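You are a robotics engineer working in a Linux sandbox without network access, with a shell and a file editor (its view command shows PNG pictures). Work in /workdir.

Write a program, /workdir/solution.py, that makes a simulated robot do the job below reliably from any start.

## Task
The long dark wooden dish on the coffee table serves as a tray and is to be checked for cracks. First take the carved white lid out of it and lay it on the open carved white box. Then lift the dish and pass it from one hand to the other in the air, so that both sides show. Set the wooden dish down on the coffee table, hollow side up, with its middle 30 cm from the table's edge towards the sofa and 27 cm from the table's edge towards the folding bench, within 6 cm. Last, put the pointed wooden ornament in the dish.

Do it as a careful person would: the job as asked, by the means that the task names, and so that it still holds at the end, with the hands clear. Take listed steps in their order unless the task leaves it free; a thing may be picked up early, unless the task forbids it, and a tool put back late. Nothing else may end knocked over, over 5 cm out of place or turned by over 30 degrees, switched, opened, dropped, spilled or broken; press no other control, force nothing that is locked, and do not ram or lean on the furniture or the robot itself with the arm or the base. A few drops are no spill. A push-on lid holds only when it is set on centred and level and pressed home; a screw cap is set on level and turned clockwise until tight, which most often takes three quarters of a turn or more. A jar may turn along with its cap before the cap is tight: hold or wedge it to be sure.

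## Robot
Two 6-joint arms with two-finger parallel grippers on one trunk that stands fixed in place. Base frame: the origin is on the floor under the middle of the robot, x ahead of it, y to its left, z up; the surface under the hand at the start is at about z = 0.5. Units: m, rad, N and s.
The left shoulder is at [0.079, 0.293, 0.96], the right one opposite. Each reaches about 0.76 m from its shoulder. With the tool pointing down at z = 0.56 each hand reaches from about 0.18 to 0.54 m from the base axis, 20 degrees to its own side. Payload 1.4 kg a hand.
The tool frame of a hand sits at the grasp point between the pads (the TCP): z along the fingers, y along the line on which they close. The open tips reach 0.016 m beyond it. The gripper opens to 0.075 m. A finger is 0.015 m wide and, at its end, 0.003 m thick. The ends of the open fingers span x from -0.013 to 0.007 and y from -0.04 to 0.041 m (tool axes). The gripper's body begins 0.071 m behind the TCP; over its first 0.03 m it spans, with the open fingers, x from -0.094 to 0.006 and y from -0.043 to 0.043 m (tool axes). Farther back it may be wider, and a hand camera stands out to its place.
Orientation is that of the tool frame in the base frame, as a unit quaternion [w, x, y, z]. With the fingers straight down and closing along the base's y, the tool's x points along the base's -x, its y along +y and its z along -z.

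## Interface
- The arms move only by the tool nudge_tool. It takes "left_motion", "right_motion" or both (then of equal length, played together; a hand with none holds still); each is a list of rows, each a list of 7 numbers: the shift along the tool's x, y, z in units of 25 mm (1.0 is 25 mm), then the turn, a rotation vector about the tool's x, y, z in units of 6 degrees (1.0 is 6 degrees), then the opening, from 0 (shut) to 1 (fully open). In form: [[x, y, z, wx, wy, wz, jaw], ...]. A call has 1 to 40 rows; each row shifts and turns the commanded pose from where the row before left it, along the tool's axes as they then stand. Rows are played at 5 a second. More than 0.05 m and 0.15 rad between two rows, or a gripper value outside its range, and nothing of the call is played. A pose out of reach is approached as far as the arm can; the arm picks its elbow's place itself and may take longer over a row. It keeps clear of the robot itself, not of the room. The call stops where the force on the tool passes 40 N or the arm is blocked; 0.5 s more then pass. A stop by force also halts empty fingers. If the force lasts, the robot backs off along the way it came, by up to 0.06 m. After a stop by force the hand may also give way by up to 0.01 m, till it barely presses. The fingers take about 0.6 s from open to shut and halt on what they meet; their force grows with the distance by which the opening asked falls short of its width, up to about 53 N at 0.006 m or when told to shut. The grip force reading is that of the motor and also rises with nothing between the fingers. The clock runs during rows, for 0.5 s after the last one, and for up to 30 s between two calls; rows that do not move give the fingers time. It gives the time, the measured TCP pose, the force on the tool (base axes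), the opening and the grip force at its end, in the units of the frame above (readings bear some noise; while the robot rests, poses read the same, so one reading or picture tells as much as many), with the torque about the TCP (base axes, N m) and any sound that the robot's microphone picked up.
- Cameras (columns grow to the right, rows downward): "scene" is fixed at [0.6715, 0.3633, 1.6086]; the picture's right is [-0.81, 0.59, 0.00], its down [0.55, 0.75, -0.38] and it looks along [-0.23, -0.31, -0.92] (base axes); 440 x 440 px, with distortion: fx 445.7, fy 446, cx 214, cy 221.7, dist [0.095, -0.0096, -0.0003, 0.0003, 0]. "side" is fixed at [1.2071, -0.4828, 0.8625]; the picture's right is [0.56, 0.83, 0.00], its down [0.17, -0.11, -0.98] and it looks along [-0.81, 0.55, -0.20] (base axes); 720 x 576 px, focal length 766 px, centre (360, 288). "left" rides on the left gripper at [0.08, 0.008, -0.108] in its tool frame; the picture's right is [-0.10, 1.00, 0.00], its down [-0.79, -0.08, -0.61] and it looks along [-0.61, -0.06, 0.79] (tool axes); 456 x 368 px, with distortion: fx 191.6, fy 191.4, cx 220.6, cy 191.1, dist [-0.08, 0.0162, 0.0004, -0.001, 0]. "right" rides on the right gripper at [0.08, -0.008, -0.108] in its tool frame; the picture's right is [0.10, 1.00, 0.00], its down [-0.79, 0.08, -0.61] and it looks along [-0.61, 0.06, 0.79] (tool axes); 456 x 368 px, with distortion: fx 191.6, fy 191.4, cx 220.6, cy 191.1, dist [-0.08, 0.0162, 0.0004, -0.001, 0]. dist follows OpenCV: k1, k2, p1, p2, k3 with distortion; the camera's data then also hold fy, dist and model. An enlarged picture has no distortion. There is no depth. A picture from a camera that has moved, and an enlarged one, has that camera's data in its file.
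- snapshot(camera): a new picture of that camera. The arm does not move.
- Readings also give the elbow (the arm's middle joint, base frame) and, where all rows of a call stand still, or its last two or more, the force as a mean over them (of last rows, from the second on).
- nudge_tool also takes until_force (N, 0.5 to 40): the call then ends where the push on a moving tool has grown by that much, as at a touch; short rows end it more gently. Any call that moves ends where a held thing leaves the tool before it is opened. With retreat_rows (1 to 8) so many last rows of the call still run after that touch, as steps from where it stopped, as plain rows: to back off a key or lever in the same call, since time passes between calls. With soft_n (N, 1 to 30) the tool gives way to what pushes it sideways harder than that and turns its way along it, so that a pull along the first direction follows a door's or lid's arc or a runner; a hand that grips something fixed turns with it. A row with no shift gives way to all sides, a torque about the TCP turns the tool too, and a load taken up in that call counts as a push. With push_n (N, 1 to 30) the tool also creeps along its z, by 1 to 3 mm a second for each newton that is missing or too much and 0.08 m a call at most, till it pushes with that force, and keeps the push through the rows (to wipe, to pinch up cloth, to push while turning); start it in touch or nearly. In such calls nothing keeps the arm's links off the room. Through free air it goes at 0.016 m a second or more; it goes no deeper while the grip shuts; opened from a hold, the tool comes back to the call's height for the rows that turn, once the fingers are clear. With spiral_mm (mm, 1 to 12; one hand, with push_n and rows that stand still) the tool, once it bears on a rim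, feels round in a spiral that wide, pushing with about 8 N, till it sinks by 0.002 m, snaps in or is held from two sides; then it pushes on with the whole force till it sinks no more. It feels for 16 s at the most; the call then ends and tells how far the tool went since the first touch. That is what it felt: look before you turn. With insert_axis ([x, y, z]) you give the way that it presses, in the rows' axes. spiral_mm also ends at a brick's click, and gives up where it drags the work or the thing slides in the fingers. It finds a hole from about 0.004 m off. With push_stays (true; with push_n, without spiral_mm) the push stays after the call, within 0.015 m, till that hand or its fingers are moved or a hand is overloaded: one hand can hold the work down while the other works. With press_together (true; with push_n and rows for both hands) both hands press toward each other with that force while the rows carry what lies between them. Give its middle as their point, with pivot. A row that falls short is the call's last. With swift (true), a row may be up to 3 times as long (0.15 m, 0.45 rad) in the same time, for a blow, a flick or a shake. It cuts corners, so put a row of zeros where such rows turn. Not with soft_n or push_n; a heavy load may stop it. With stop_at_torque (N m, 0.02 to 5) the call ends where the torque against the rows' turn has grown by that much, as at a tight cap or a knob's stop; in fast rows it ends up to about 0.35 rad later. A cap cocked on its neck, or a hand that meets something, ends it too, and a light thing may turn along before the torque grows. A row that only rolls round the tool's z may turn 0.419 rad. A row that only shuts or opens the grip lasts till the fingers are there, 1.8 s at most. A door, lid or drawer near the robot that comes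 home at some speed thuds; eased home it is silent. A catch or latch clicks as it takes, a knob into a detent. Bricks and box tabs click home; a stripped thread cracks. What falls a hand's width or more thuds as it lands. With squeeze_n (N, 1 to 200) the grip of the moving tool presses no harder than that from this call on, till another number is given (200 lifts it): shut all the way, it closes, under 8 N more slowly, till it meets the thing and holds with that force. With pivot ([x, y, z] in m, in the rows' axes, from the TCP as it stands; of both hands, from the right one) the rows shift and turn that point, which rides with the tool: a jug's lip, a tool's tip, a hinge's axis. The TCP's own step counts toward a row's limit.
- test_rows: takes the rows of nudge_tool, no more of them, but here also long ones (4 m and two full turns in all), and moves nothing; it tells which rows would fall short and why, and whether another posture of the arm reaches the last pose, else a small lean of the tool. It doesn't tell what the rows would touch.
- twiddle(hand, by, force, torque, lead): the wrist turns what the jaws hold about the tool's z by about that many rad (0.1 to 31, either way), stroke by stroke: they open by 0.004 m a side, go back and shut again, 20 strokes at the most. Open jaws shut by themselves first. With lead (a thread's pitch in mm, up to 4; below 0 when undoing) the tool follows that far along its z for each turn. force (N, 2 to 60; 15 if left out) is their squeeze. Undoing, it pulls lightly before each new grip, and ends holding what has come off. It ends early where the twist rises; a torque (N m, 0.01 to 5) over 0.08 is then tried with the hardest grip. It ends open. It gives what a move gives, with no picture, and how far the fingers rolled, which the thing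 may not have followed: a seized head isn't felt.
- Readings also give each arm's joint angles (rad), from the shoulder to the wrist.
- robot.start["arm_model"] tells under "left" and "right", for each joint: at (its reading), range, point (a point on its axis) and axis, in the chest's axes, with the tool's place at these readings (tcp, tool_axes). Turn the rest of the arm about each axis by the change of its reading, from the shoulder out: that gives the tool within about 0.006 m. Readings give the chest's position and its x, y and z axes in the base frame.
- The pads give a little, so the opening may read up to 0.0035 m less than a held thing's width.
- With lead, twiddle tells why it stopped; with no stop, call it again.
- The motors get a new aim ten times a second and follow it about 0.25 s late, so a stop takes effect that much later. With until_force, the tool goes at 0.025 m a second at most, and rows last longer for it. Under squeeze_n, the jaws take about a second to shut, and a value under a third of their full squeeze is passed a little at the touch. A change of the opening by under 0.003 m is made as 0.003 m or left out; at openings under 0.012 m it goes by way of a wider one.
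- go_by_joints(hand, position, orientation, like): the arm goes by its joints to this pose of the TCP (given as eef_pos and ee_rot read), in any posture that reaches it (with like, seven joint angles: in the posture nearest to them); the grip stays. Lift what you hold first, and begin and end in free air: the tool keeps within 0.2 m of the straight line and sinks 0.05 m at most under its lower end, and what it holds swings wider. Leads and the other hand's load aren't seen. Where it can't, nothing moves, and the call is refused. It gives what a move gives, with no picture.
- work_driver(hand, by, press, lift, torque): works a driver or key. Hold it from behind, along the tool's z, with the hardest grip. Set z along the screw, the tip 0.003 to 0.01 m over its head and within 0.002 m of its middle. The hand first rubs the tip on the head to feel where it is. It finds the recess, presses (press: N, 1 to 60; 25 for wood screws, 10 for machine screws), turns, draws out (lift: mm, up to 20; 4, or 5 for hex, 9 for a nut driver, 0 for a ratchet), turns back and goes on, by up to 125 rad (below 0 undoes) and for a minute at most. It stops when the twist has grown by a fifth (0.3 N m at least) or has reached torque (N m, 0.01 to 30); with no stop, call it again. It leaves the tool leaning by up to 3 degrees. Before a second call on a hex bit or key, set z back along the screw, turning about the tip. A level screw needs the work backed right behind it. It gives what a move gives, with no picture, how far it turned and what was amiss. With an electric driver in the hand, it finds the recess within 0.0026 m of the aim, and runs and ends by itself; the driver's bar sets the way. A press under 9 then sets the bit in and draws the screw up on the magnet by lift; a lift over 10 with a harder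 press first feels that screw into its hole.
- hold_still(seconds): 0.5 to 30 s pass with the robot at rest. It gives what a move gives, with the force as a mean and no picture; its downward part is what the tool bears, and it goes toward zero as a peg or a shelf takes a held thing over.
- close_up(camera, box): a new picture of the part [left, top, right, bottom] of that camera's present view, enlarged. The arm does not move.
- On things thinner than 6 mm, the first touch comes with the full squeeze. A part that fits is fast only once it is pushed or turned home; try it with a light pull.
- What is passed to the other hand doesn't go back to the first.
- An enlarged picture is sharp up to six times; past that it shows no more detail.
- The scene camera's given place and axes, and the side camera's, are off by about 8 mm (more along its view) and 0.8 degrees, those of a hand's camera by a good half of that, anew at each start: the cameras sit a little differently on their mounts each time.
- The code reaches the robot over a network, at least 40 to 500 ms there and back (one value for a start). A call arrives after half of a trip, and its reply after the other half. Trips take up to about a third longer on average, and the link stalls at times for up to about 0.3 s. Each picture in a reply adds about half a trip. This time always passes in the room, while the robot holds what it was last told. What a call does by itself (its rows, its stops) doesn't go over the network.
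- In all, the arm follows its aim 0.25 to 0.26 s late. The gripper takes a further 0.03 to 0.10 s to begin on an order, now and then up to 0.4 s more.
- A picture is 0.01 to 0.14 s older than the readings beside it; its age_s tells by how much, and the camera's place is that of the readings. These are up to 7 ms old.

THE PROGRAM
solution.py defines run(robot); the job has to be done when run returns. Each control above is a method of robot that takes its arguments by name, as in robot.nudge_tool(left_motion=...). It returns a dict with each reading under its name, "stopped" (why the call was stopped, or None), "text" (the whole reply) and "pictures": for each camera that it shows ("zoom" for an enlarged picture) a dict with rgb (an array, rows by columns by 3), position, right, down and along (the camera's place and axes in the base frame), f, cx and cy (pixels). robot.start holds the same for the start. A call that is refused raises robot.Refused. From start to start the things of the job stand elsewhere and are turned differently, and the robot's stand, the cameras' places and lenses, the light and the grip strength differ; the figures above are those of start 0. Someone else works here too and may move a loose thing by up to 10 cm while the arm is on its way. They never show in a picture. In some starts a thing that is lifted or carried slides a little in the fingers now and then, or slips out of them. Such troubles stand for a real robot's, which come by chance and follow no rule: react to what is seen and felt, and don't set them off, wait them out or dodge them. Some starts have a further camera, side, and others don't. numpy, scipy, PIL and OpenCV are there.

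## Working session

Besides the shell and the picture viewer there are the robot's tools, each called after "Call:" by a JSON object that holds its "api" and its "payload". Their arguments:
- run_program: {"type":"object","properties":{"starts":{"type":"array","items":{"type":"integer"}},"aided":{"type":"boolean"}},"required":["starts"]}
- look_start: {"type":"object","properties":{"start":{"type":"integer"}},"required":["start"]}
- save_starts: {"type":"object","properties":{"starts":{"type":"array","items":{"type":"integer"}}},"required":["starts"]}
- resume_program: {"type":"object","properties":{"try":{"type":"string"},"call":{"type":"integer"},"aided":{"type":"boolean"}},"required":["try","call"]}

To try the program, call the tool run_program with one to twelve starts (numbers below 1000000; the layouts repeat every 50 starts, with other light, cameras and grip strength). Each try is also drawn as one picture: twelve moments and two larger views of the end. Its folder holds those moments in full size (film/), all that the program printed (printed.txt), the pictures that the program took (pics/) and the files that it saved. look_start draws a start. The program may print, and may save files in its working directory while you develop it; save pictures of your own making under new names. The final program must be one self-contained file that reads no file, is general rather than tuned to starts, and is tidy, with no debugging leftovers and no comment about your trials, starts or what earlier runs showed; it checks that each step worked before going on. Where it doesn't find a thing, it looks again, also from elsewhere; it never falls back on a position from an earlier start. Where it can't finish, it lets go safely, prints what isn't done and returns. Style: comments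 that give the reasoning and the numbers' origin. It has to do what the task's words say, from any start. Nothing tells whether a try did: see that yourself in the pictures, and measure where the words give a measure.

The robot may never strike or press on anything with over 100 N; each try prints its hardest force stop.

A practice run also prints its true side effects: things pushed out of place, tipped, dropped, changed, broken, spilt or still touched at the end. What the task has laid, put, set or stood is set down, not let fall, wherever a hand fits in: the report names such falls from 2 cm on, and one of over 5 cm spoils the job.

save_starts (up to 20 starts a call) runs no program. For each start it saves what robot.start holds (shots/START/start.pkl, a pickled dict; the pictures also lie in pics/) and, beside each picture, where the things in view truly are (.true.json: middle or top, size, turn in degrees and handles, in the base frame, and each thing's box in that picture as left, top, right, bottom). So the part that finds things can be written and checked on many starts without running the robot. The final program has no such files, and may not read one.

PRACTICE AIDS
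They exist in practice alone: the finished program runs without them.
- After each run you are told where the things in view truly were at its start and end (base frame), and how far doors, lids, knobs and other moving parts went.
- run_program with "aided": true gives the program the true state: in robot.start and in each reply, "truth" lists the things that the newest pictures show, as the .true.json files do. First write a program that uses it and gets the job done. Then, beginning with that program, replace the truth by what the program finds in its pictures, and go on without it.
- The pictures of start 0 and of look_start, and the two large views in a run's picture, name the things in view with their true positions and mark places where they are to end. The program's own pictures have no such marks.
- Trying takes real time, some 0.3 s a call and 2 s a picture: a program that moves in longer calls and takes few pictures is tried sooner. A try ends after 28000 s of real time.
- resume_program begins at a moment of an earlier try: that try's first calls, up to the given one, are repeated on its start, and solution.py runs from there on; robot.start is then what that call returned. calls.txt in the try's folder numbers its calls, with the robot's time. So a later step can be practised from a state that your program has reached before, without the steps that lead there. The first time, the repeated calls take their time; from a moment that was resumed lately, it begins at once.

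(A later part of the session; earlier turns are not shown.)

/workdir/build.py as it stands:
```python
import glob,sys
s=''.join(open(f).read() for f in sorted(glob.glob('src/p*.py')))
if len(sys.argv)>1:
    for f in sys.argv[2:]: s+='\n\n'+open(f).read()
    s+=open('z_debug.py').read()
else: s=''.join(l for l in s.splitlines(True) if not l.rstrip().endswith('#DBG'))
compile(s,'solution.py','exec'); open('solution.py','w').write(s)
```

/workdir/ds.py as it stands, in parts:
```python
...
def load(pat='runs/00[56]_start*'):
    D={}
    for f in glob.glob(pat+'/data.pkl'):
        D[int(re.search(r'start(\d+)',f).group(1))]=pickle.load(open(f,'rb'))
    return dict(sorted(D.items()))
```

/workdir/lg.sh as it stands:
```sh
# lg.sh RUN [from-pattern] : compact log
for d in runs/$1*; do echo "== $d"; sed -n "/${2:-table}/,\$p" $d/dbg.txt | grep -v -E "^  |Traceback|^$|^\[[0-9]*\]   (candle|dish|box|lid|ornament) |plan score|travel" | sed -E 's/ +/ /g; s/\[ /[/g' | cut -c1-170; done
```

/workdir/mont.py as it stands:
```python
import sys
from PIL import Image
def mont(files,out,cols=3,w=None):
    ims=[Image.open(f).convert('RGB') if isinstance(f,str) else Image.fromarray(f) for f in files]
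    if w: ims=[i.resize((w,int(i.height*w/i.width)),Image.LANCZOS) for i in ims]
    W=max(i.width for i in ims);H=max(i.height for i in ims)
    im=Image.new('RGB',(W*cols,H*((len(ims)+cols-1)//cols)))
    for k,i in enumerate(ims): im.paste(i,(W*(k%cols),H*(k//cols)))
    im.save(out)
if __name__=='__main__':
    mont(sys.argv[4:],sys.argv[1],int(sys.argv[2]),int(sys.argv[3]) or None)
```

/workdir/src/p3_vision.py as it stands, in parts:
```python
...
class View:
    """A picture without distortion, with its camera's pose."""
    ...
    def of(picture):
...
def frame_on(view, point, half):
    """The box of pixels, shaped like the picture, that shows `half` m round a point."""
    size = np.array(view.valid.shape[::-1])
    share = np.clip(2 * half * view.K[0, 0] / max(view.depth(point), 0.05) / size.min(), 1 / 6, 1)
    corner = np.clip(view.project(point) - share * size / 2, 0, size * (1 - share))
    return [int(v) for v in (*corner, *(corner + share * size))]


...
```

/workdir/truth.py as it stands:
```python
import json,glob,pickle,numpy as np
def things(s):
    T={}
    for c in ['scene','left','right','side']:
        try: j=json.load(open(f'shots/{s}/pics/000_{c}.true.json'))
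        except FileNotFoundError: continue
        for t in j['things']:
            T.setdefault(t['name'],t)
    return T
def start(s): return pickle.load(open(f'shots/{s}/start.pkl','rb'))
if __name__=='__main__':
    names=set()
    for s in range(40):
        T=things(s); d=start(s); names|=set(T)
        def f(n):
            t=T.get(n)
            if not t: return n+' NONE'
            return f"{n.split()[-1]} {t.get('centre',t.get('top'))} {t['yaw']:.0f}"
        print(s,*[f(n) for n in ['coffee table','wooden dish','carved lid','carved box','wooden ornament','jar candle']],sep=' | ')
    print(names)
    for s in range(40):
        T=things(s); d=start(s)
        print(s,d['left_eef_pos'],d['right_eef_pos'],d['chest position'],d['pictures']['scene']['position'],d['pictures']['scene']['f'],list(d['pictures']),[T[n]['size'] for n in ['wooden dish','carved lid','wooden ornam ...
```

```bash
cd /workdir && cat src/p7_hands.py src/p8_job.py
```

```text
# --------------------------------------------------------------------------------------
# Moving about and looking with the hands.
# --------------------------------------------------------------------------------------

FINGERTIP = np.array([0.0024, 0, 0.016])  # the middle of the fingers' ends, in the tool's frame
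PAD = np.array([-0.005, 0, -0.002])  # the middle of the pads' last 35 mm


def backed(T, by):
    """A tool pose drawn back along its fingers."""
    return T @ pose((0, 0, -by))


def raised(T, by):
    return shifted(T, by * Z)


def best_of(plans, complaint):
    """Of plans that begin with their score, the rest of the best one."""
    score, *plan = max(plans, key=lambda plan: plan[0], default=(-1,))
    if score < 0:
        raise Setback(complaint)
    say("plan score", round(score, 2))  #DBG
    return plan


class Hands:
    """Both arms, and moves that keep them clear of the things on the table."""

    def __init__(self, robot):
        self.link = Link(robot)
        self.room = Room(self.link)
        self.left, self.right = Arm(self.link, "left"), Arm(self.link, "right")

    def other(self, arm):
        return self.right if arm is self.left else self.left

    def comfort(self, arm, poses, gap=JAW, skip=(), load=None):
        """How well the worst of some poses suits: 1 is ample, 0.4 rad from the limits and 20 mm
        from things, and below 0 won't do. In the last 10 mm of its stretch an arm is erratic."""
        least = min(1.0, *((arm.ease(T) - 0.1) / 0.3 for T in poses))
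        for T in poses:
            if least > 0:
                least = min(least, self.clearance(arm, T, gap, skip, load) / 0.02)
        return least

    def clearance(self, arm, T, gap, skip=(), load=None):
        """`load` is the shape that is carried and its pose in the tool's frame."""
        least = self.room.clearance(*arm.body(T, gap), skip)
        if load is not None:
            least = min(least, self.room.clearance(apply(T @ load[1], load[0].corners), 0.0, skip))
        return least

    @staticmethod
    def separation(one, another):
        """The gap between two bodies, each given as points and their radii."""
        distances, nearest = cKDTree(one[0]).query(another[0])
        return np.min(distances - one[1][nearest] - another[1])

    def travel(self, arm, goal, skip=()):
        """Go up, across and down, no higher than it takes to pass 40 mm from everything.
        A load is carried slowly and, if the joints allow, without tilting on the way."""
        other, routes = self.other(arm), []
        beside = other.body(other.pose, other.gap)
        heights = sorted(product((0, 0.04, 0.08, 0.13, 0.19, 0.26), repeat=2), key=sum)
        for straight, (up, down) in product((True, False) if arm.load else (False,), heights):
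            a, b = raised(arm.pose, up), raised(goal, down)
            way = arm.way(a, b, np.linspace(0, 1, 17), straight)
            if min(arm.ease(T) for T in way[0 if up else 1:]) > 0.06:
                room = min(self.clearance(arm, T, arm.gap, skip, arm.load) for T in way)
                room = min(room, *(self.separation(beside, arm.body(T, arm.gap)) for T in way[::2]))
                routes.append((room - 0.01, straight, up, down, a, b))
                if room > 0.04:
                    break
        straight, up, down, a, b = best_of(routes, f"the {arm.name} arm has no free way")
        say(arm.name, "travel", straight, up, down)  #DBG
        if up:
            arm.move(a)
        arm.move(b, STEADY if arm.load else BRISK, straight)
        if down:
            arm.move(goal)

    def park(self, arm):
        """Beside the table, where the arm hides nothing from the fixed camera."""
        side = 1 if arm is self.left else -1
        goal = pose((0.2, 0.55 * side, 0.88), turn(Z, 60 * side) @ turn(Y, 20) @ DOWN)
        if apart(arm.read, goal)[0] > 0.03:
            self.travel(arm, shifted(goal @ pose(R=arm.skew), arm.offset))

    def sight(self, arm, shape, guess, reach, slack):
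        """Find a shape with a hand's camera, within `reach` m and `slack` degrees of a guess."""
        middle = apply(guess, shape.middle)
        view = arm.look(middle, shape.radius + reach)
        if arm.load:
            view.hide(arm.load[0], arm.pose @ arm.load[1], 4)
        towards = unit(middle - view.eye)
        poses = [shifted(about(middle, turn(Z, angle)) @ guess, towards * depth)
                 for angle in (-slack, 0, slack) for depth in np.linspace(-0.6, 0.6, 5) * reach]
        found = settle_on(view, shape, poses, reach, max(0.0009, shape.radius / 100),
                          (reach / 4,) * 3 + (slack * 0.7,) * 3, keep=10, level=False)
        say(arm.name, "sees", NAMES[id(shape)], six(found.T @ inv(guess))[3:], ((found.T - guess)[:3, 3] * 1000).round(1), f"{found.share:.2f}", found.count)  #DBG
        show(view, shape, found.T, NAMES[id(shape)], guess)  #DBG
        return found

    def register(self, arm, name, reach, slack):
        """Correct the arm's belief so that a thing which it sees is where it is known to be."""
        shape, known = SHAPES[name], self.room.things[name]
        found = self.sight(arm, shape, known, reach, slack)
        if found.share < ENOUGH[name]:
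            raise Setback(f"the {name} is not seen where it was")
        arm.is_at(known @ inv(found.T) @ arm.pose)
        say("   offset", (arm.offset * 1000).round(1), "skew", six(pose(R=arm.skew))[3:])  #DBG

    def take(self, arm, name, grip, gaps):
        """Shut the fingers, and see by their gap that they hold the thing."""
        arm.grip(0)
        say("gap", arm.gap, arm.reading("grip_force"))  #DBG
        if not gaps[0] < arm.gap < gaps[1]:
            raise Setback(f"the {arm.name} hand missed the {name}")
        arm.load = SHAPES[name], inv(grip)
        del self.room.things[name]

    def check_load(self, arm):
        """See how the load lies now. It may have slid, or swivelled between the pads."""
        shape, held = arm.load
        if arm.gap < 0.002:
            raise Setback(f"the {arm.name} hand has lost what it held")
        view = arm.look(apply(arm.pose @ held, shape.middle), shape.radius + 0.01)
        poses = [arm.pose @ about(PAD, turn(Y, a) @ turn(X, b)) @ held
                 for a in (0, -5, 5, -10, 10, -16, 16) for b in (0, -5, 5)]
        found = settle_on(view, shape, poses, 0.01, max(0.0009, shape.radius / 100), (0.004,) * 3 + (3,) * 3,
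                          keep=10, level=False, pivot=apply(arm.pose, PAD))
        say(arm.name, "holds", six(pose(-PAD) @ inv(arm.pose) @ found.T @ inv(held) @ pose(PAD)), f"{found.share:.2f}", found.count, arm.gap)  #DBG
        show(view, shape, found.T, "held" + NAMES[id(shape)], arm.pose @ held)  #DBG
        if found.share > 0.3:
            arm.load = shape, inv(arm.pose) @ found.T

    def lower(self, arm, most, short):
        """Sink in 5 mm steps till the hand has fallen `short` m behind its aim: the load
        then rests. The arm is so soft that 10 mm mean only some 4 N; its force reading,
        with 5 N of friction in it, could not tell that."""
        start, behind = arm.pose, 0.0
        while behind < short and start[2, 3] - arm.pose[2, 3] < most:
            before = arm.pose[2, 3]
            arm.move(raised(start, before - start[2, 3] - 0.005), GENTLE, boldness=0.8)
            behind = max(0.0, behind + 0.004 - (before - arm.pose[2, 3]))
            say("   lower", round(arm.pose[2, 3], 4), round(behind, 4), arm.reading("wrist_force"))  #DBG
        return behind >= short

    def release(self, arm, name, gap):
        self.room.things[name] = arm.pose @ arm.load[1]
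        arm.load = None
        arm.grip(gap)


# --------------------------------------------------------------------------------------
# The job.
# --------------------------------------------------------------------------------------

def lid_grip(quarter, tilt):
    """The tool in the lid's frame: across two edges, leaning about the line of closing, its
    tips 3 mm under the plate, which is half the way to the dish's floor."""
    R = turn(Z, 90 * quarter) @ turn(Y, -tilt) @ DOWN
    return pose(-0.003 * Z - R @ FINGERTIP, R)


def dish_grip(x, y, bearing, flip):
    """The tool in the dish's frame: one finger on the wall at (x, y) and one under it, both
    pointing along a bearing. `flip` tells which finger is on top."""
    slopes = [(dish_surface(x + a, y + b) - dish_surface(x - a, y - b)) / 2e-4 for a, b in 1e-4 * np.eye(2)]
    along = turn(Z, bearing) @ X
    R = axes_from(along + Z * (along[:2] @ slopes), flip * np.array([-slopes[0], -slopes[1], 1]))
    return pose((x, y, dish_surface(x, y) - DISH_WALL / 2) - R @ PAD, R)


def ornament_grips():
    """Tool poses in the ornament's frame, the gap that each shuts to, and its merit. The flat
    faces are pinched above the ball; the narrow sides where they run parallel."""
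    for half_turn, tilt in product((0, 180), range(0, 71, 7)):
        R = turn(Z, half_turn) @ turn(Y, -tilt) @ DOWN
        yield pose((0.007, 0, 0.108) - R @ PAD, R), 0.03, 1.0
        if tilt > 45:  # any steeper, and the point would meet the hand's body
            R = turn(Z, 90) @ R
            yield pose((0.005, 0, 0.075) - R @ (PAD + 0.004 * Z), R), 0.061, 0.6


HALF_TURN = pose(R=turn(Z, 180))  # the dish is the same both ways round
DISH_GAPS = (0.002, 0.016)  # its wall is 5 mm thick, and curved between flat pads
DISH_OPEN, DISH_LOOSE = 0.05, 0.022  # the gap to come up to it, and to leave it on the table


class Job(Hands):

    # ---- the lid

    def plan_lid(self):
        lid, seat = self.room.things["lid"], self.room.things["box"] @ pose(BOX_HIGH * Z)
        plans = []
        for arm, quarter, tilt in product((self.right, self.left), range(4), range(0, 46, 3)):
            grip = lid_grip(quarter, tilt)
            pick = self.comfort(arm, [lid @ grip, raised(lid @ grip, 0.08)], skip=("dish", "table"))
            for spin in range(4 if pick > 0 else 0):
                place = seat @ pose(R=turn(Z, 90 * spin))
                put = self.comfort(arm, [place @ grip, raised(place @ grip, 0.08)], skip=("box",))
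                plans.append((min(pick, put) * (1 - abs(tilt - 24) / 100), arm, grip, place))
        return best_of(plans, "no hand reaches both lid and box")

    def lay_lid(self):
        arm, grip, seat = self.plan_lid()
        grasp = self.room.things["lid"] @ grip
        arm.grip(JAW)
        self.travel(arm, raised(grasp, 0.08))
        self.register(arm, "lid", 0.05, 6)
        arm.move(raised(grasp, 0.025))
        self.register(arm, "lid", 0.015, 3)
        arm.settle(raised(grasp, 0.014))
        arm.move(grasp, GENTLE, boldness=0.9)
        self.take(arm, "lid", grip, (0.063, 0.0705))
        arm.move(raised(grasp, 0.04), GENTLE)
        self.check_load(arm)
        self.travel(arm, raised(seat @ inv(arm.load[1]), 0.075))  # from here the whole rim shows
        self.register(arm, "box", 0.025, 3)
        arm.move(raised(seat @ inv(arm.load[1]), 0.025))
        self.check_load(arm)
        arm.settle(raised(seat @ inv(arm.load[1]), 0.009))
        arm.move(raised(seat @ inv(arm.load[1]), -0.003), GENTLE, boldness=0.9)
        say("at seat", six(inv(seat) @ arm.pose @ arm.load[1]))  #DBG
        self.release(arm, "lid", JAW)
        arm.move(raised(arm.pose, 0.04), GENTLE)

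    # ---- the dish

    def dish_goal(self):
        """30 cm from the table's edge on the sofa's side (ahead), 27 cm from the bench's (left)."""
        return apply(self.room.table, (TABLE_HALF[0] - 0.30, TABLE_HALF[1] - 0.27, 0))

    def dish_landings(self, arm):
        """Ways to set the dish down by its side rim, best first. Near the middle the grip
        bears little torque. The rim is only 36 mm high, so the dish may come down on the far
        edge of its feet, to keep the hand off the table."""
        things, landings = self.room.things, []
        dish = things.pop("dish")
        for yaw, shift in product(range(0, 360, 10), (0, 0.015)):
            goal = on_table(*(self.dish_goal() + shift * Y), yaw)
            fits = min(1.0, self.room.clearance(apply(goal, DISH.corners), skip=("table",)) / 0.035)
            ways = []
            for x, oblique, flip, roll in product((-0.075, -0.025, 0, 0.025, 0.075), (-30, -15, 0, 15, 30),
                                                  (1, -1), (3, 8)) if fits > 0.3 else ():
                grip = dish_grip(x, dish_half_width(x) - 0.014, oblique - 90, flip)
                place = goal @ about(-0.037 * Y, turn(X, roll))
                tool = place @ grip
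                score = self.comfort(arm, [tool, backed(tool, 0.05), raised(tool, 0.1)], DISH_LOOSE, ("table",))
                if score > 0:
                    low = self.room.clearance(*arm.body(tool, DISH_LOOSE))
                    merit = 1 - 3 * abs(x) - roll / 50 - abs(oblique) / 300 - 8 * shift
                    ways.append((min(score, fits, 0.5 + low / 0.012) * merit, grip, place, (yaw, shift, x, oblique, flip, roll, round(low, 3))))
            if ways and "ornament" in things:  # the ornament must still be within reach afterwards
                things["dish"] = goal
                later = max((plan[0] for plan in self.ornament_picks(arm)), default=0)
                ways = [(way[0] * np.clip(later / 0.3, 0.1, 1), *way[1:]) for way in ways]
                del things["dish"]
            landings += ways
        things["dish"] = dish
        return sorted((way for way in landings if way[0] > 0), key=lambda way: -way[0])

    def plan_dish(self, giver, taker):
        """The giver's grip, the dish's pose for the passing, the taker's grip, and the landing."""
        dish, picks = self.room.things["dish"], []
        for end, bearing, flip in product((np.eye(4), HALF_TURN), (0, -15, 15, -30, 30), (1, -1)):
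            grip = end @ dish_grip(-0.192, 0, bearing, flip)
            tool = dish @ grip
            score = self.comfort(giver, [tool, backed(tool, 0.06), raised(tool, 0.12)], DISH_OPEN, ("dish",))
            picks.append((score * (1 - abs(bearing) / 60), grip))
        first, = best_of(picks, "no end of the dish is within reach")
        meetings, side = [], 1 if taker is self.left else -1
        for x, y, z, yaw in product((0.46, 0.52, 0.58), (-0.06, 0, 0.06, 0.12), (0.69, 0.73), range(10, 100, 10)):
            meeting = on_table(x, side * y, z, side * yaw) @ (HALF_TURN if first[0, 3] > 0 else np.eye(4))
            tool = meeting @ first
            score = self.comfort(giver, [tool, backed(tool, 0.07)], DISH_OPEN, ("dish",), (DISH, inv(first)))
            if score > 0.3:
                meetings.append((score * (1 - apart(meeting, dish)[0] / 2), meeting))
        plans = []
        for merit, grip, place, info in self.dish_landings(taker)[:40]:
            if plans and merit < max(plan[0] for plan in plans):
                break
            for (score, meeting), flipped in product(meetings, (np.eye(4), HALF_TURN)):
                tool = meeting @ flipped @ grip
                score = min(score, self.comfort(taker, [tool, backed(tool, 0.09)], DISH_OPEN, ("dish",)))
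                if score > 0.2:
                    gap = self.separation(giver.body(meeting @ first, DISH_OPEN), taker.body(tool, DISH_OPEN))
                    plans.append((merit * min(score / 0.8, gap / 0.05, 1.05), meeting, flipped @ grip, place @ flipped, info, six(meeting)))
        best = best_of(plans, "no way to pass the dish and set it down")
        say("dish plan", six(first), best[3:])  #DBG
        return first, *best[:3]

    def approach_dish(self, arm, grip):
        """Look from above first, against the table; then along the wall, for its height."""
        grasp = self.room.things["dish"] @ grip
        arm.grip(DISH_OPEN)
        rise = max(up for up in (0, 0.04, 0.08) if up == 0 or arm.ease(raised(backed(grasp, 0.08), up)) > 0.1)
        self.travel(arm, raised(backed(grasp, 0.08), rise))
        self.register(arm, "dish", 0.045, 5)
        arm.move(backed(grasp, 0.055))
        self.register(arm, "dish", 0.012, 2)
        arm.move(backed(grasp, 0.045), GENTLE)
        arm.move(grasp, GENTLE)
        self.take(arm, "dish", grip, DISH_GAPS)

    def carry_to(self, arm, T):
        """Bring the load to a pose; the second go makes up for what it slid and sagged."""
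        self.travel(arm, T @ inv(arm.load[1]))
        self.check_load(arm)
        if arm.ease(T @ inv(arm.load[1])) > 0.08:
            arm.move(T @ inv(arm.load[1]))

    def show_underside(self, arm, place):
        """Turn the dish about its length till it hangs from the hand with its underside
        leaning upward. Hanging, it cannot swivel out of the grip."""
        grip, plans = inv(arm.load[1]), []
        sense = np.sign(grip[1, 3])
        for back, high, yaw, angle in product((0, 0.05, 0.1), (0.2, 0.24, 0.28), range(-40, 61, 20), (110, 95, 75)):
            level = on_table(place[0, 3] - back, place[1, 3] - 0.05, TABLE_Z + high, heading(place) + yaw)
            tools = [level @ about(grip[:3, 3], turn(X, sense * a)) @ grip for a in np.linspace(0, angle, 5)]
            score = self.comfort(arm, tools, arm.gap, load=arm.load)
            plans.append((min(score, 0.8) * angle / 110 * (1 - back - high - abs(yaw) / 500), tools[0], tools[-1], (back, high, yaw, angle)))
        level, turned, info = best_of(plans, "no room to turn the dish")
        say("show", info)  #DBG
        self.travel(arm, level)
        arm.move(turned, BRISK)
        side_view(self, turned[:3, 3], 0.35)  #DBG
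        arm.move(level, BRISK)

    def pass_dish(self):
        giver, taker = self.right, self.left
        first, meeting, second, place = self.plan_dish(giver, taker)
        self.approach_dish(giver, first)
        # The far end droops by some 8 degrees as the grip takes the weight.
        tool = giver.pose
        giver.move(raised(about(tool[:3, 3], turn(np.cross(tool[:3, 2], Z), 5)) @ tool, 0.07), GENTLE * 2)
        self.check_load(giver)
        self.carry_to(giver, meeting)
        self.room.things["dish"] = giver.pose @ giver.load[1]
        taker.offset = giver.offset.copy()
        self.approach_dish(taker, second)
        side_view(self, meeting[:3, 3], 0.35)  #DBG
        self.release(giver, "dish", DISH_OPEN)
        giver.move(backed(giver.pose, 0.08))
        self.park(giver)
        del self.room.things["dish"]
        self.check_load(taker)
        self.show_underside(taker, place)
        self.check_load(taker)
        self.carry_to(taker, raised(place, 0.045))
        if not self.lower(taker, 0.09, 0.008):
            raise Setback("the dish does not come to rest")
        side_view(self, place[:3, 3], 0.3)  #DBG
        self.release(taker, "dish", DISH_LOOSE)
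        taker.move(backed(taker.pose, 0.06), GENTLE)

    # ---- the ornament

    def ornament_picks(self, arm):
        ornament = self.room.things["ornament"]
        for grip, gap, merit in ornament_grips():
            tool = ornament @ grip
            score = self.comfort(arm, [tool, backed(tool, 0.07), raised(tool, 0.08)], skip=("ornament",))
            if score > 0:
                yield score * merit, grip, gap

    def plan_ornament(self):
        """It will stand in the middle of the dish, if possible lengthwise."""
        plans = []
        for arm in (self.left, self.right):
            for (merit, grip, gap), yaw in product(list(self.ornament_picks(arm)), range(0, 360, 15)):
                place = self.room.things["dish"] @ on_table(0, 0, dish_surface(0.03, 0.015), yaw)
                tool = place @ grip
                score = self.comfort(arm, [tool, backed(tool, 0.06), raised(tool, 0.08)], skip=("ornament",))
                plans.append((merit * score * (1 - 0.2 * abs(np.sin(np.radians(yaw)))), arm, grip, gap, place))
        return best_of(plans, "no hand reaches both ornament and dish")

    def put_ornament(self):
        arm, grip, gap, place = self.plan_ornament()
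        say("ornament plan", six(grip), gap)  #DBG
        grasp = self.room.things["ornament"] @ grip
        arm.grip(JAW)
        self.travel(arm, backed(grasp, 0.11))
        self.register(arm, "ornament", 0.04, 6)
        arm.move(backed(grasp, 0.06))
        self.register(arm, "ornament", 0.012, 3)
        arm.settle(backed(grasp, 0.05))
        arm.move(grasp, GENTLE)
        self.take(arm, "ornament", grip, (gap - 0.005, gap + 0.005))
        arm.move(raised(grasp, 0.04), GENTLE * 2)
        self.check_load(arm)
        self.travel(arm, raised(place, 0.07) @ inv(arm.load[1]))
        self.register(arm, "dish", 0.025, 3)
        self.check_load(arm)
        arm.move(raised(place, 0.025) @ inv(arm.load[1]))
        arm.settle(raised(place, 0.015) @ inv(arm.load[1]))
        if not self.lower(arm, 0.04, 0.005):
            raise Setback("the ornament does not come to rest")
        side_view(self, place[:3, 3], 0.3)  #DBG
        self.release(arm, "ornament", JAW)
        arm.move(backed(arm.pose, 0.07), GENTLE)


def run(robot):
    job = Job(robot)
    for arm in (job.left, job.right):
        job.park(arm)
        arm.find_camera()
    for step in (job.lay_lid, job.pass_dish, job.put_ornament):
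        job.room.survey()
        step()
        job.park(job.left)
        job.park(job.right)
```

```bash
cd /workdir && cat z_debug.py dev.py sim.py t10.py replay.py; ls runs; ls runs/015*
```

```text
import pickle, traceback, os
np.set_printoptions(precision=4,suppress=True,linewidth=170)
DBG={'n':0,'truth':{},'dir':'.','t':0}
def say(*a): print(f"[{DBG['n']}]",*a,file=open(DBG['dir']+'/dbg.txt','a'))
def six(T): return np.r_[T[:3,3]*1000,np.degrees(to_rotvec(T[:3,:3]))].round(1)
VIEWS=[]
def show(v,shape,T,tag,guess=None):
    VIEWS.append((DBG['n'],tag,v.rgb.astype(np.uint8),v.camera,v.K,v.valid,T,guess))
    im=np.clip(v.rgb*(110/max(v.rgb.mean(),30))*(0.6+0.4*v.valid[...,None]),0,255).astype(np.uint8)
    for p in outline(v,shape,T)[1]: cv2.circle(im,tuple(int(a) for a in np.round(p*8)),7,(0,255,0),-1,shift=3)
    cv2.putText(im,f"{DBG['n']} {tag}",(4,16),0,0.55,(255,255,0),1)
    cv2.imwrite(f"{DBG['dir']}/d{DBG['n']:03d}_{tag}.jpg",im[...,::-1])
def say_room(room):
    say('room',*[f"{n} {(T[:3,3]*1000).round()} {heading(T):.0f} |" for n,T in room.things.items()])
SIDE=True
def side_view(job,p,half):
    if SIDE:
        v=job.link.picture('side'if 'side' in job.link.robot.start['pictures'] else 'scene'); show(v.aimed(p,half,half/300),DISH,pose((0,0,-9)),'side')
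class Recorder:
    def __init__(s,robot): s.r=robot; s.start=robot.start; s.Refused=robot.Refused; s.log=[robot.start]
    def __getattr__(s,name):
        def call(**k):
            DBG['n']+=1
            r=getattr(s.r,name)(**k); s.log.append((name,k,r))
            for t in r.get('truth',[]): DBG['truth'][t['name']]=t
            if r.get('stopped'): say('STOPPED',r['stopped'])
            if 'sound' in r.get('text','').lower() or 'hear' in r.get('text','').lower(): say('TEXT',[l for l in r['text'].splitlines() if 'sound' in l.lower() or 'hear' in l.lower()])
            return r
        return call
_run=run
def run(robot):
    rec=Recorder(robot)
    try: _run(rec)
    except Exception: say(traceback.format_exc())
    say('end time',[l[2]['time'] for l in rec.log[1:] if 'time' in l[2]][-1:])
    pickle.dump(VIEWS,open(DBG['dir']+'/views.pkl','wb'))
    if DBG['dir']=='.': pickle.dump(rec.log,open('rec.pkl','wb'))
import pickle,glob,mont,re,time,sys
for f in sorted(glob.glob('src/p[1-4]*.py')): exec(open(f).read())
np.set_printoptions(precision=4,suppress=True,linewidth=170)
def toolview(l):
    v=View.of(l[2]); p,R=l[3][l[1]]; return View(v.rgb,inv(pose(p,R))@v.camera,v.K,v.valid)
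def draw(v,shape,T,im=None,col=(0,255,0),gain=1.5):
    im=np.clip(v.rgb*gain,0,255).astype(np.uint8) if im is None else im
    for p in outline(v,shape,T)[1]: cv2.circle(im,tuple(np.round(p*8).astype(int)),6,col,-1,shift=3)
    return im
def six(T): return np.r_[T[:3,3]*1000,np.degrees(to_rotvec(T[:3,:3]))].round(1)
def true_pose(t):
    c=t['centre']; z=t['foot_top_z'][0]
    if t['name']=='carved lid': z=t['foot_top_z'][1]-LID_HIGH
    return on_table(c[0],c[1],z,t['yaw'])
def views(pat,tag):
    out=[]
    for f in sorted(glob.glob(pat+'/views.pkl')):
        out+=[(f.split('/')[-2]+f':{n}',View(rgb.astype(np.float32),c,K,va),T,g) for n,t,rgb,c,K,va,T,g in pickle.load(open(f,'rb')) if t==tag]
    return out
def pic(v,shape,T,text=''):
    im=draw(v,shape,T,gain=110/max(v.rgb.mean(),30)); cv2.putText(im,text,(4,16),0,0.55,(255,255,0),1); return im
# planning without the robot: Job on a stub with true poses
from dev import *
import truth
for f in sorted(glob.glob('src/p[5-9]*.py')): exec(open(f).read())
def say(*a): print(*a)
def show(*a): pass
class Stub:
    def __init__(s,st): s.start=truth.start(st)
def job_at(st):
    j=Job(Stub(st)); T=truth.things(st); top=T['coffee table']['top']; j.room.table=on_table(top[0]+.021,top[1]-.2,.5)
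    j.room.things={'dish':on_table(top[0]+.075,top[1]-.505,.5,60),'lid':on_table(top[0]+.075,top[1]-.505,.533),'box':on_table(top[0]-.025,top[1]-.279,.529,11),'candle':on_table(top[0]-.056,top[1]-.41,.5)}
    if 'wooden ornament' in T: j.room.things['ornament']=true_pose(T['wooden ornament'])
    return j
import sim
from sim import *
sim.side_view=lambda *a:None
for st in map(int,sys.argv[1:]):
    j=job_at(st); t0=time.time(); out=[]
    if 'ornament' not in j.room.things: continue
    sim.say=lambda *a: out.append(' '.join(map(str,a)))
    try:
        first,meeting,second,place=j.plan_dish(j.right,j.left)
        d=j.room.things.pop('dish'); j.left.load=(DISH,inv(second)); j.travel=lambda *a:None; j.left.move=lambda *a:None
        j.show_underside(j.left,place)
        j.room.things['dish']=levelled(place,.5); a,g,gap,p=j.plan_ornament(); out.append(f'{a.name} gap {gap} tilt {180-lean(g):.0f}')
    except Setback as e: out.append('FAIL '+str(e))
    print(st,j.dish_goal()[:2].round(2),(j.room.things['ornament'][:2,3]-j.dish_goal()[:2]).round(2),re.sub(r' +',' ',re.sub(r'dish plan \[[^]]*\]','','|'.join(out)).replace('plan score','').replace('np.float64','').replace('array','')),f'{time.time()-t0:.0f}s',flush=True)
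import sys,pickle,os,glob,shutil
d=glob.glob('runs/'+sys.argv[1]+'*')[0]; log=pickle.load(open(d+'/rec.pkl','rb'))
class End(BaseException): pass
class R:
    start=log[0]; i=0
    class Refused(Exception): pass
    def __getattr__(s,name):
        def call(**k):
            R.i+=1
            if R.i>=len(log) or log[R.i][0]!=name: raise RuntimeError(f'replay ends at {R.i}')
            return log[R.i][2]
        return call
G={}; exec(open('solution.py').read(),G); shutil.rmtree('rp',ignore_errors=True); os.mkdir('rp'); G['DBG']['dir']='rp'; G['run'](R())
003_start0
004_start0
005_start1
005_start3
005_start4
005_start8
006_start11
006_start12
006_start18
006_start20
006_start21
006_start24
006_start27
006_start30
007_start0
007_start18
007_start3
007_start30
008_start13
008_start14
008_start2
008_start25
008_start35
008_start36
008_start5
008_start6
008_start7
008_start9
009_start0
009_start7
010_start0
011_start0
011_start13
012_start0
013_start0
014_start0
014_start3
015_start0
015_start3
runs/015_start0:
calls.txt
d002_fingers.jpg
d004_fingers.jpg
d014_lid.jpg
d016_lid.jpg
d024_heldlid.jpg
d028_box.jpg
d030_heldlid.jpg
dbg.txt
film
film.png
pics
printed.txt
rec.pkl
solution.py
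views.pkl

runs/015_start3:
calls.txt
d002_fingers.jpg
d004_fingers.jpg
d013_lid.jpg
d015_lid.jpg
d020_heldlid.jpg
d024_box.jpg
d026_heldlid.jpg
d040_dish.jpg
d042_dish.jpg
d047_helddish.jpg
d049_helddish.jpg
d053_dish.jpg
d055_dish.jpg
d059_side.jpg
d064_helddish.jpg
d067_side.jpg
d069_helddish.jpg
d071_helddish.jpg
d087_side.jpg
d097_ornament.jpg
d099_ornament.jpg
d104_heldornament.jpg
d108_dish.jpg
d109_heldornament.jpg
d117_side.jpg
dbg.txt
film
film.png
pics
printed.txt
rec.pkl
solution.py
views.pkl
```

```bash
cd /workdir && bash lg.sh 015_start3 "ornament plan"; ls runs/015_start3/film; cat runs/015_start3/calls.txt | tail -22
```

```text
== runs/015_start3
[94] ornament plan [5. -4.8 72.5 -98.2 98.2 44.7] 0.061
[97] left sees ornament [0.5 -0.3 1.4] [17.3 8.1 10.9] 0.65 125
[97] offset [-8.6 -4.6 -18.1] skew [0.9 -3. -3.2]
[99] left sees ornament [0.4 -2.7 -0.4] [-1. 0.1 -6.2] 0.64 118
[99] offset [-1.7 -4.2 -9.8] skew [1. -0.2 -3.8]
[102] gap 0.0634 51.5
[104] left holds [11.2 -2.1 -3.2 -1.2 -3.1 -1.5] 0.67 66 0.0634
[108] left sees dish [-0.6 0.3 -1.3] [3.1 3.2 -12.8] 0.88 49
[108] offset [-5.8 -9.6 2.8] skew [-0.4 -0.1 -4.2]
[109] left holds [2. 0.4 0. -0.4 3.2 -1. ] 0.51 65 0.0634
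[114] lower 0.6178 0.001 [-0.9, 0.8, 1.2]
[115] lower 0.6144 0.0016 [0.8, -0.2, 1.6]
[116] lower 0.6143 0.0055 [-3.4, 0.0, 8.8]
[121] end time [184.9]
00_0s.png
01_8s.png
02_21s.png
03_38s.png
04_50s.png
05_69s.png
06_81s.png
07_102s.png
08_123s.png
09_141s.png
10_158s.png
11_185s.png
100 151.7 s nudge_tool
101 154.6 s nudge_tool
102 156.1 s nudge_tool
103 157.7 s nudge_tool
104 157.7 s close_up
105 159.3 s nudge_tool
106 162.5 s nudge_tool
107 163.8 s nudge_tool
108 163.9 s close_up
109 164.2 s close_up
110 165.9 s nudge_tool
111 167.3 s nudge_tool
112 168.2 s nudge_tool
113 169.2 s nudge_tool
114 170.3 s nudge_tool
115 171.5 s nudge_tool
116 172.7 s nudge_tool
117 172.7 s snapshot
118 173.7 s nudge_tool
119 177.3 s nudge_tool
120 179.1 s nudge_tool
121 184.9 s nudge_tool
```

View /workdir/runs/015_start3/film.png

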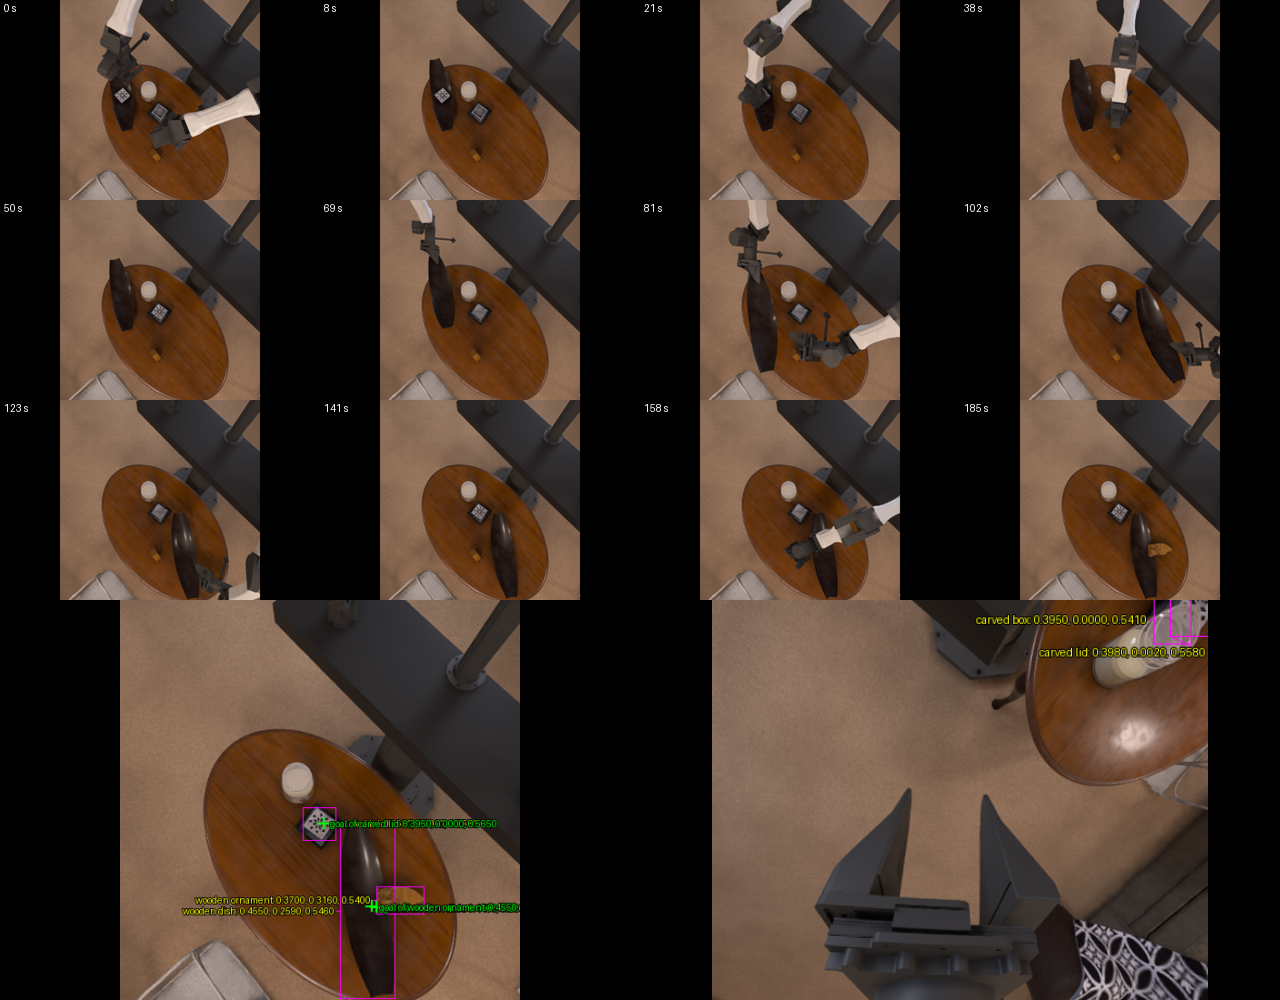

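```bash
cd /workdir && cat > x1.py <<'EOF'
def run(robot):
    import pickle
    log=[]
    def snap(tag):
        r=robot.snapshot(camera='side'); v=View.of(r['pictures']['side'])
        b=frame_on(v,np.array([0.455,0.259,0.6]),0.13)
        r=robot.close_up(camera='side',box=b); cv2.imwrite(f'x_{tag}_side.png',np.asarray(r['pictures']['zoom']['rgb'],np.uint8)[...,::-1])
        r=robot.snapshot(camera='left'); cv2.imwrite(f'x_{tag}_left.png',np.asarray(r['pictures']['left']['rgb'],np.uint8)[...,::-1])
    snap('0')
    r=robot.nudge_tool(left_motion=[[0,0,0,0,0,0,1.0]]); print(r['left_eef_pos'],r['left_ee_rot'],r['left_finger_gap'],r['left_wrist_force'])
    snap('1')
    for k in range(4):
        r=robot.nudge_tool(left_motion=[[0,0,-0.2,0,0,0,1.0]]*3); print(r['left_eef_pos'],r['left_wrist_force'],r['text'][-100:] if 'sound' in r['text'] else '')
        snap(str(k+2))
EOF
python build.py dev x1.py; python - <<'EOF'
import pickle
log=pickle.load(open('/workdir/runs/015_start3/rec.pkl','rb'))
for i in range(110,122):
    n,k,r=log[i]
    if 'left_eef_pos' in r: print(i,r['left_eef_pos'],r['left_ee_rot'],r['left_finger_gap'],r['left_wrist_force'],r.get('sound'),r.get('sounds'))
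print(log[119][2]['text'])
m=log[0]['arm_model']['left']; print(m['range'])
EOF
```

```text
110 [0.4728, 0.2521, 0.6299] [0.399, 0.331, 0.848, -0.113] 0.0634 [-1.4, -1.7, 3.4] None None
111 [0.4724, 0.2554, 0.62] [0.401, 0.328, 0.847, -0.118] 0.0634 [-1.0, -0.3, 1.6] None None
112 [0.4683, 0.2551, 0.6177] [0.396, 0.329, 0.849, -0.12] 0.0634 [1.2, -0.6, 1.3] None None
113 [0.4684, 0.2538, 0.618] [0.394, 0.329, 0.85, -0.119] 0.0634 [0.0, 0.2, -3.9] None None
114 [0.474, 0.2536, 0.615] [0.401, 0.33, 0.847, -0.116] 0.0634 [-0.9, 0.8, 1.2] None None
115 [0.4699, 0.2553, 0.6116] [0.397, 0.327, 0.85, -0.116] 0.0634 [0.8, -0.2, 1.6] None None
116 [0.472, 0.2539, 0.6115] [0.399, 0.33, 0.847, -0.12] 0.0634 [-3.4, 0.0, 8.8] None None
118 [0.4728, 0.2504, 0.6117] [0.402, 0.333, 0.844, -0.126] 0.0749 [-0.7, 1.7, 5.4] None None
119 [0.4319, 0.2839, 0.6583] [0.407, 0.334, 0.842, -0.122] 0.0749 [0.9, -1.1, -3.1] None None
120 [0.4303, 0.2846, 0.7385] [0.408, 0.334, 0.841, -0.122] 0.0749 [2.5, -1.1, -3.4] None None
121 [0.2007, 0.5508, 0.8761] [-0.157, -0.491, 0.853, -0.087] 0.0749 [0.0, -2.4, -0.1] None None
time: 177.3
left_eef_pos: [0.4319, 0.2839, 0.6583]
left_ee_rot: [0.407, 0.334, 0.842, -0.122]
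left_wrist_force: [0.9, -1.1, -3.1]
left_wrist_torque: [0.03, -0.02, 0.05]
left_finger_gap: 0.0749
left_grip_force: 0.0
left_joint angles: [-0.147, 0.979, 0.0, 2.37, -0.897, 0.977, -0.682]
left_elbow: [0.297, 0.3349, 1.1068]
right_eef_pos: [0.2007, -0.5519, 0.8802]
right_ee_rot: [-0.154, 0.488, 0.854, 0.09]
right_wrist_force: [0.3, 1.0, 0.7]
right_wrist_torque: [-0.02, -0.02, -0.03]
right_finger_gap: 0.0504
right_grip_force: 0.1
right_joint angles: [-1.058, 0.634, 0.0, 1.513, 1.354, 1.574, -0.017]
right_elbow: [0.1469, -0.4529, 1.1729]
left joints allow a turn about the tool's z of: [1.396, -2.793]
chest position: [0.0, 0.0, 0.96]
chest axes: [[1.0, 0.0, 0.0], [0.0, 1.0, 0.0], [0.0, 0.0, 1.0]]
[[-2.58309, 3.01942], [-1.53589, 2.05949], [0.0, 0.0], [0.03491, 3.05433], [-1.53589, 1.53589], [0.03491, 3.10669], [-2.05949, 2.05949]]
```

Call:
{"api": "resume_program", "payload": {"try": "015_start3", "call": 116}}

```text
start 3: the program ran to its end; ended at 180 s after 23 calls; force stops 0; side effects: none; picture: runs/016_start3/film.png
truly, at the start (base frame, m): carved lid middle [0.495, -0.225, 0.535], turned -90.0 degrees; carved box middle [0.395, 0.001, 0.541], turned -79.0 degrees; wooden dish middle [0.495, -0.225, 0.546], turned -120.0 degrees; coffee table top [0.42, 0.28, 0.5], turned -90.0 degrees; wooden ornament middle [0.577, 0.166, 0.571], turned -93.0 degrees; glass lid middle [0.364, -0.13, 0.628], turned -90.0 degrees; glass coaster middle [0.397, 0.001, 0.526], turned -80.0 degrees; glass coaster middle [0.397, 0.002, 0.521], turned -81.0 degrees; jar candle middle [0.364, -0.13, 0.562], turned 148.0 degrees; glass coaster middle [0.397, 0.001, 0.516], turned -80.0 degrees; glass coaster middle [0.397, 0.002, 0.511], turned -82.0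 degrees; coaster stand middle [0.397, 0.002, 0.523], turned -81.0 degrees
truly, at the end (base frame, m): carved lid middle [0.398, 0.002, 0.558], turned -79.0 degrees; carved box middle [0.395, 0.0, 0.541], turned -79.0 degrees; wooden dish middle [0.453, 0.26, 0.546], turned -125.0 degrees; coffee table top [0.42, 0.28, 0.5], turned -90.0 degrees; wooden ornament middle [0.369, 0.321, 0.54], turned -127.0 degrees; glass coaster middle [0.397, 0.001, 0.526], turned -80.0 degrees; glass coaster middle [0.397, 0.002, 0.521], turned -81.0 degrees; glass coaster middle [0.397, 0.001, 0.516], turned -80.0 degrees; glass coaster middle [0.397, 0.002, 0.511], turned -82.0 degrees; coaster stand middle [0.397, 0.002, 0.523], turned -81.0 degrees; glass lid middle [0.364, -0.13, 0.628], turned -90.0 degrees; jar candle middle [0.364, -0.13, 0.562], turned 148.0 degrees
[0.4724, 0.2506, 0.6108] [0.402, 0.334, 0.843, -0.126] 0.0749 [-1.6, 2.6, 6.3]
[0.4585, 0.2575, 0.6101] [1.3, -0.2, -4.2] 
[0.4511, 0.2651, 0.6198] [1.3, -0.5, -3.3] 
[0.4441, 0.2722, 0.6304] [2.0, -0.6, -4.1] 
[0.4371, 0.2792, 0.6425] [1.5, -2.5, -5.8]
```

```bash
cd /workdir && python mont.py v/a.jpg 4 400 runs/016_start3/x_{0,1,2,3}_side.png runs/016_start3/x_{0,1,2,3}_left.png
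```

```text
(no output)
```

View /workdir/v/a.jpg

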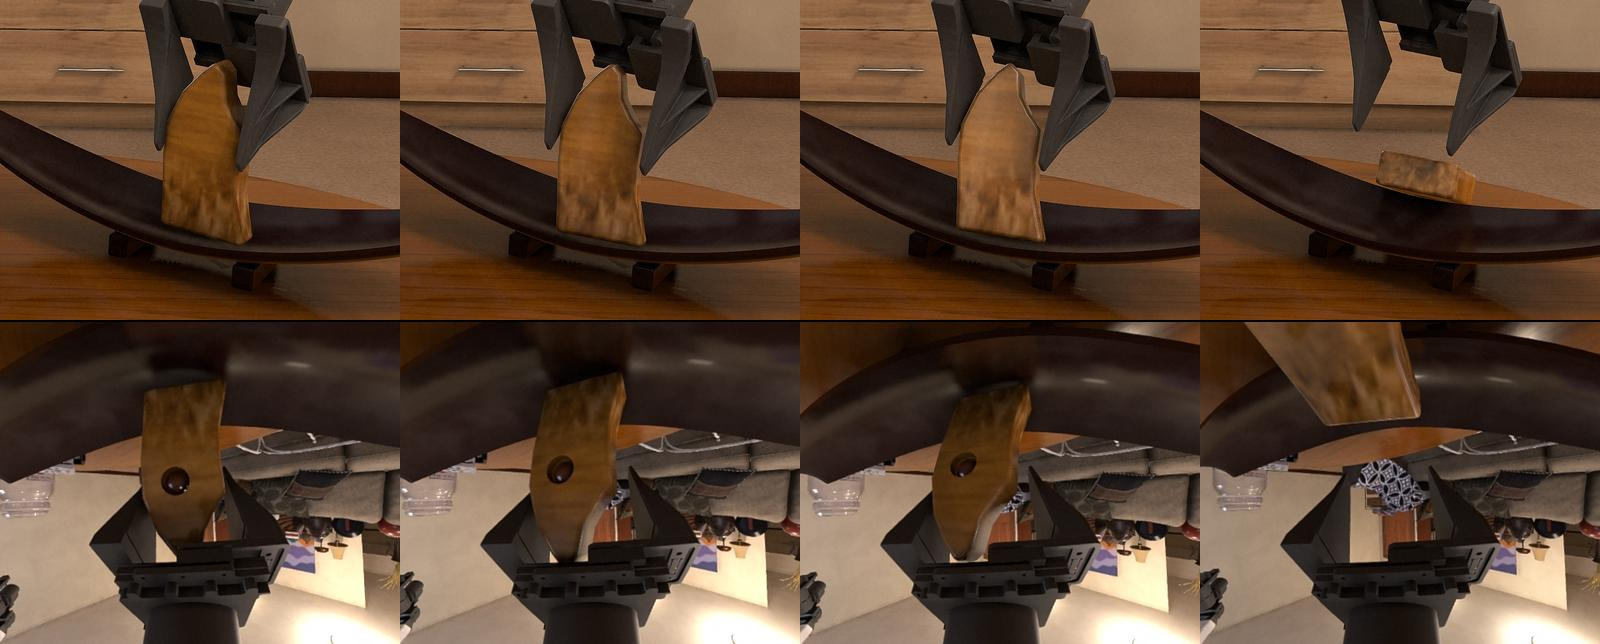

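```bash
cd /workdir && cat > x1.py <<'EOF'
def run(robot):
    def snap(tag):
        r=robot.snapshot(camera='side')
        for t in r['truth']:
            if t['name'] in('wooden ornament','wooden dish'): print(tag,{k:v for k,v in t.items() if k not in('box','boxes')})
        v=View.of(robot.snapshot(camera='scene')['pictures']['scene'])
        b=frame_on(v,np.array([0.455,0.259,0.55]),0.13)
        r=robot.close_up(camera='scene',box=b); cv2.imwrite(f'x_{tag}_scene.png',np.asarray(r['pictures']['zoom']['rgb'],np.uint8)[...,::-1])
    snap('0')
    r=robot.nudge_tool(left_motion=[[0,0,0,0,0,0,1.0]])
    snap('1')
EOF
python build.py dev x1.py; grep room runs/015_start3/dbg.txt; grep table runs/015_start3/dbg.txt
```

```text
[10] room candle [ 372. -137.  500.] 0 | dish [ 503. -236.  500.] 60 | box [403.  -8. 529.] 11 | lid [ 503. -236.  533.] 0 | ornament [586. 157. 500.] -92 |
[37] room box [403.  -8. 529.] 11 | candle [ 373. -139.  500.] -15 | dish [ 503. -236.  500.] 60 | ornament [586. 157. 500.] -92 |
[94] room box [403.  -8. 529.] 11 | candle [ 372. -138.  500.] -12 | dish [461. 251. 500.] 55 | ornament [586. 157. 500.] -92 |
[5] table [442.4  63.2 505.    0.    0.   -1.8] 0.67
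```

Call:
{"api": "resume_program", "payload": {"try": "015_start3", "call": 116, "aided": true}}

```text
start 3: the program ran to its end; ended at 174 s after 7 calls; force stops 0; side effects: burl ornament is still touched; picture: runs/017_start3/film.png
truly, at the start (base frame, m): carved lid middle [0.495, -0.225, 0.535], turned -90.0 degrees; carved box middle [0.395, 0.001, 0.541], turned -79.0 degrees; wooden dish middle [0.495, -0.225, 0.546], turned -120.0 degrees; coffee table top [0.42, 0.28, 0.5], turned -90.0 degrees; wooden ornament middle [0.577, 0.166, 0.571], turned -93.0 degrees; glass lid middle [0.364, -0.13, 0.628], turned -90.0 degrees; glass coaster middle [0.397, 0.001, 0.526], turned -80.0 degrees; glass coaster middle [0.397, 0.002, 0.521], turned -81.0 degrees; jar candle middle [0.364, -0.13, 0.562], turned 148.0 degrees; glass coaster middle [0.397, 0.001, 0.516], turned -80.0 degrees; glass coaster middle [0.397, 0.002, 0.511], turned -82.0 degrees; coaster stand middle [0.397, 0.002, 0.523], turned -81.0 degrees
truly, at the end (base frame, m): carved lid middle [0.398, 0.002, 0.558], turned -79.0 degrees; carved box middle [0.395, 0.0, 0.541], turned -79.0 degrees; wooden dish middle [0.453, 0.26, 0.546], turned -125.0 degrees; coffee table top [0.42, 0.28, 0.5], turned -90.0 degrees; wooden ornament middle [0.458, 0.265, 0.596], turned -117.0 degrees; glass coaster middle [0.397, 0.001, 0.526], turned -80.0 degrees; glass coaster middle [0.397, 0.002, 0.521], turned -81.0 degrees; glass coaster middle [0.397, 0.001, 0.516], turned -80.0 degrees; glass coaster middle [0.397, 0.002, 0.511], turned -82.0 degrees; coaster stand middle [0.397, 0.002, 0.523], turned -81.0 degrees; glass lid middle [0.364, -0.13, 0.628], turned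 -90.0 degrees; jar candle middle [0.364, -0.13, 0.562], turned 148.0 degrees
0 {'name': 'wooden dish', 'centre': [0.453, 0.26, 0.546], 'size': [0.43, 0.124, 0.093], 'yaw': -125.0, 'tilt': 0, 'foot_top_z': [0.5, 0.593]}
0 {'name': 'wooden ornament', 'centre': [0.467, 0.266, 0.602], 'size': [0.072, 0.03, 0.142], 'yaw': -129.0, 'tilt': 3, 'foot_top_z': [0.529, 0.675]}
1 {'name': 'wooden dish', 'centre': [0.453, 0.26, 0.546], 'size': [0.43, 0.124, 0.093], 'yaw': -125.0, 'tilt': 0, 'foot_top_z': [0.5, 0.593]}
1 {'name': 'wooden ornament', 'centre': [0.458, 0.265, 0.596], 'size': [0.072, 0.03, 0.142], 'yaw': -117.0, 'tilt': 12, 'foot_top_z': [0.523, 0.669]}
```

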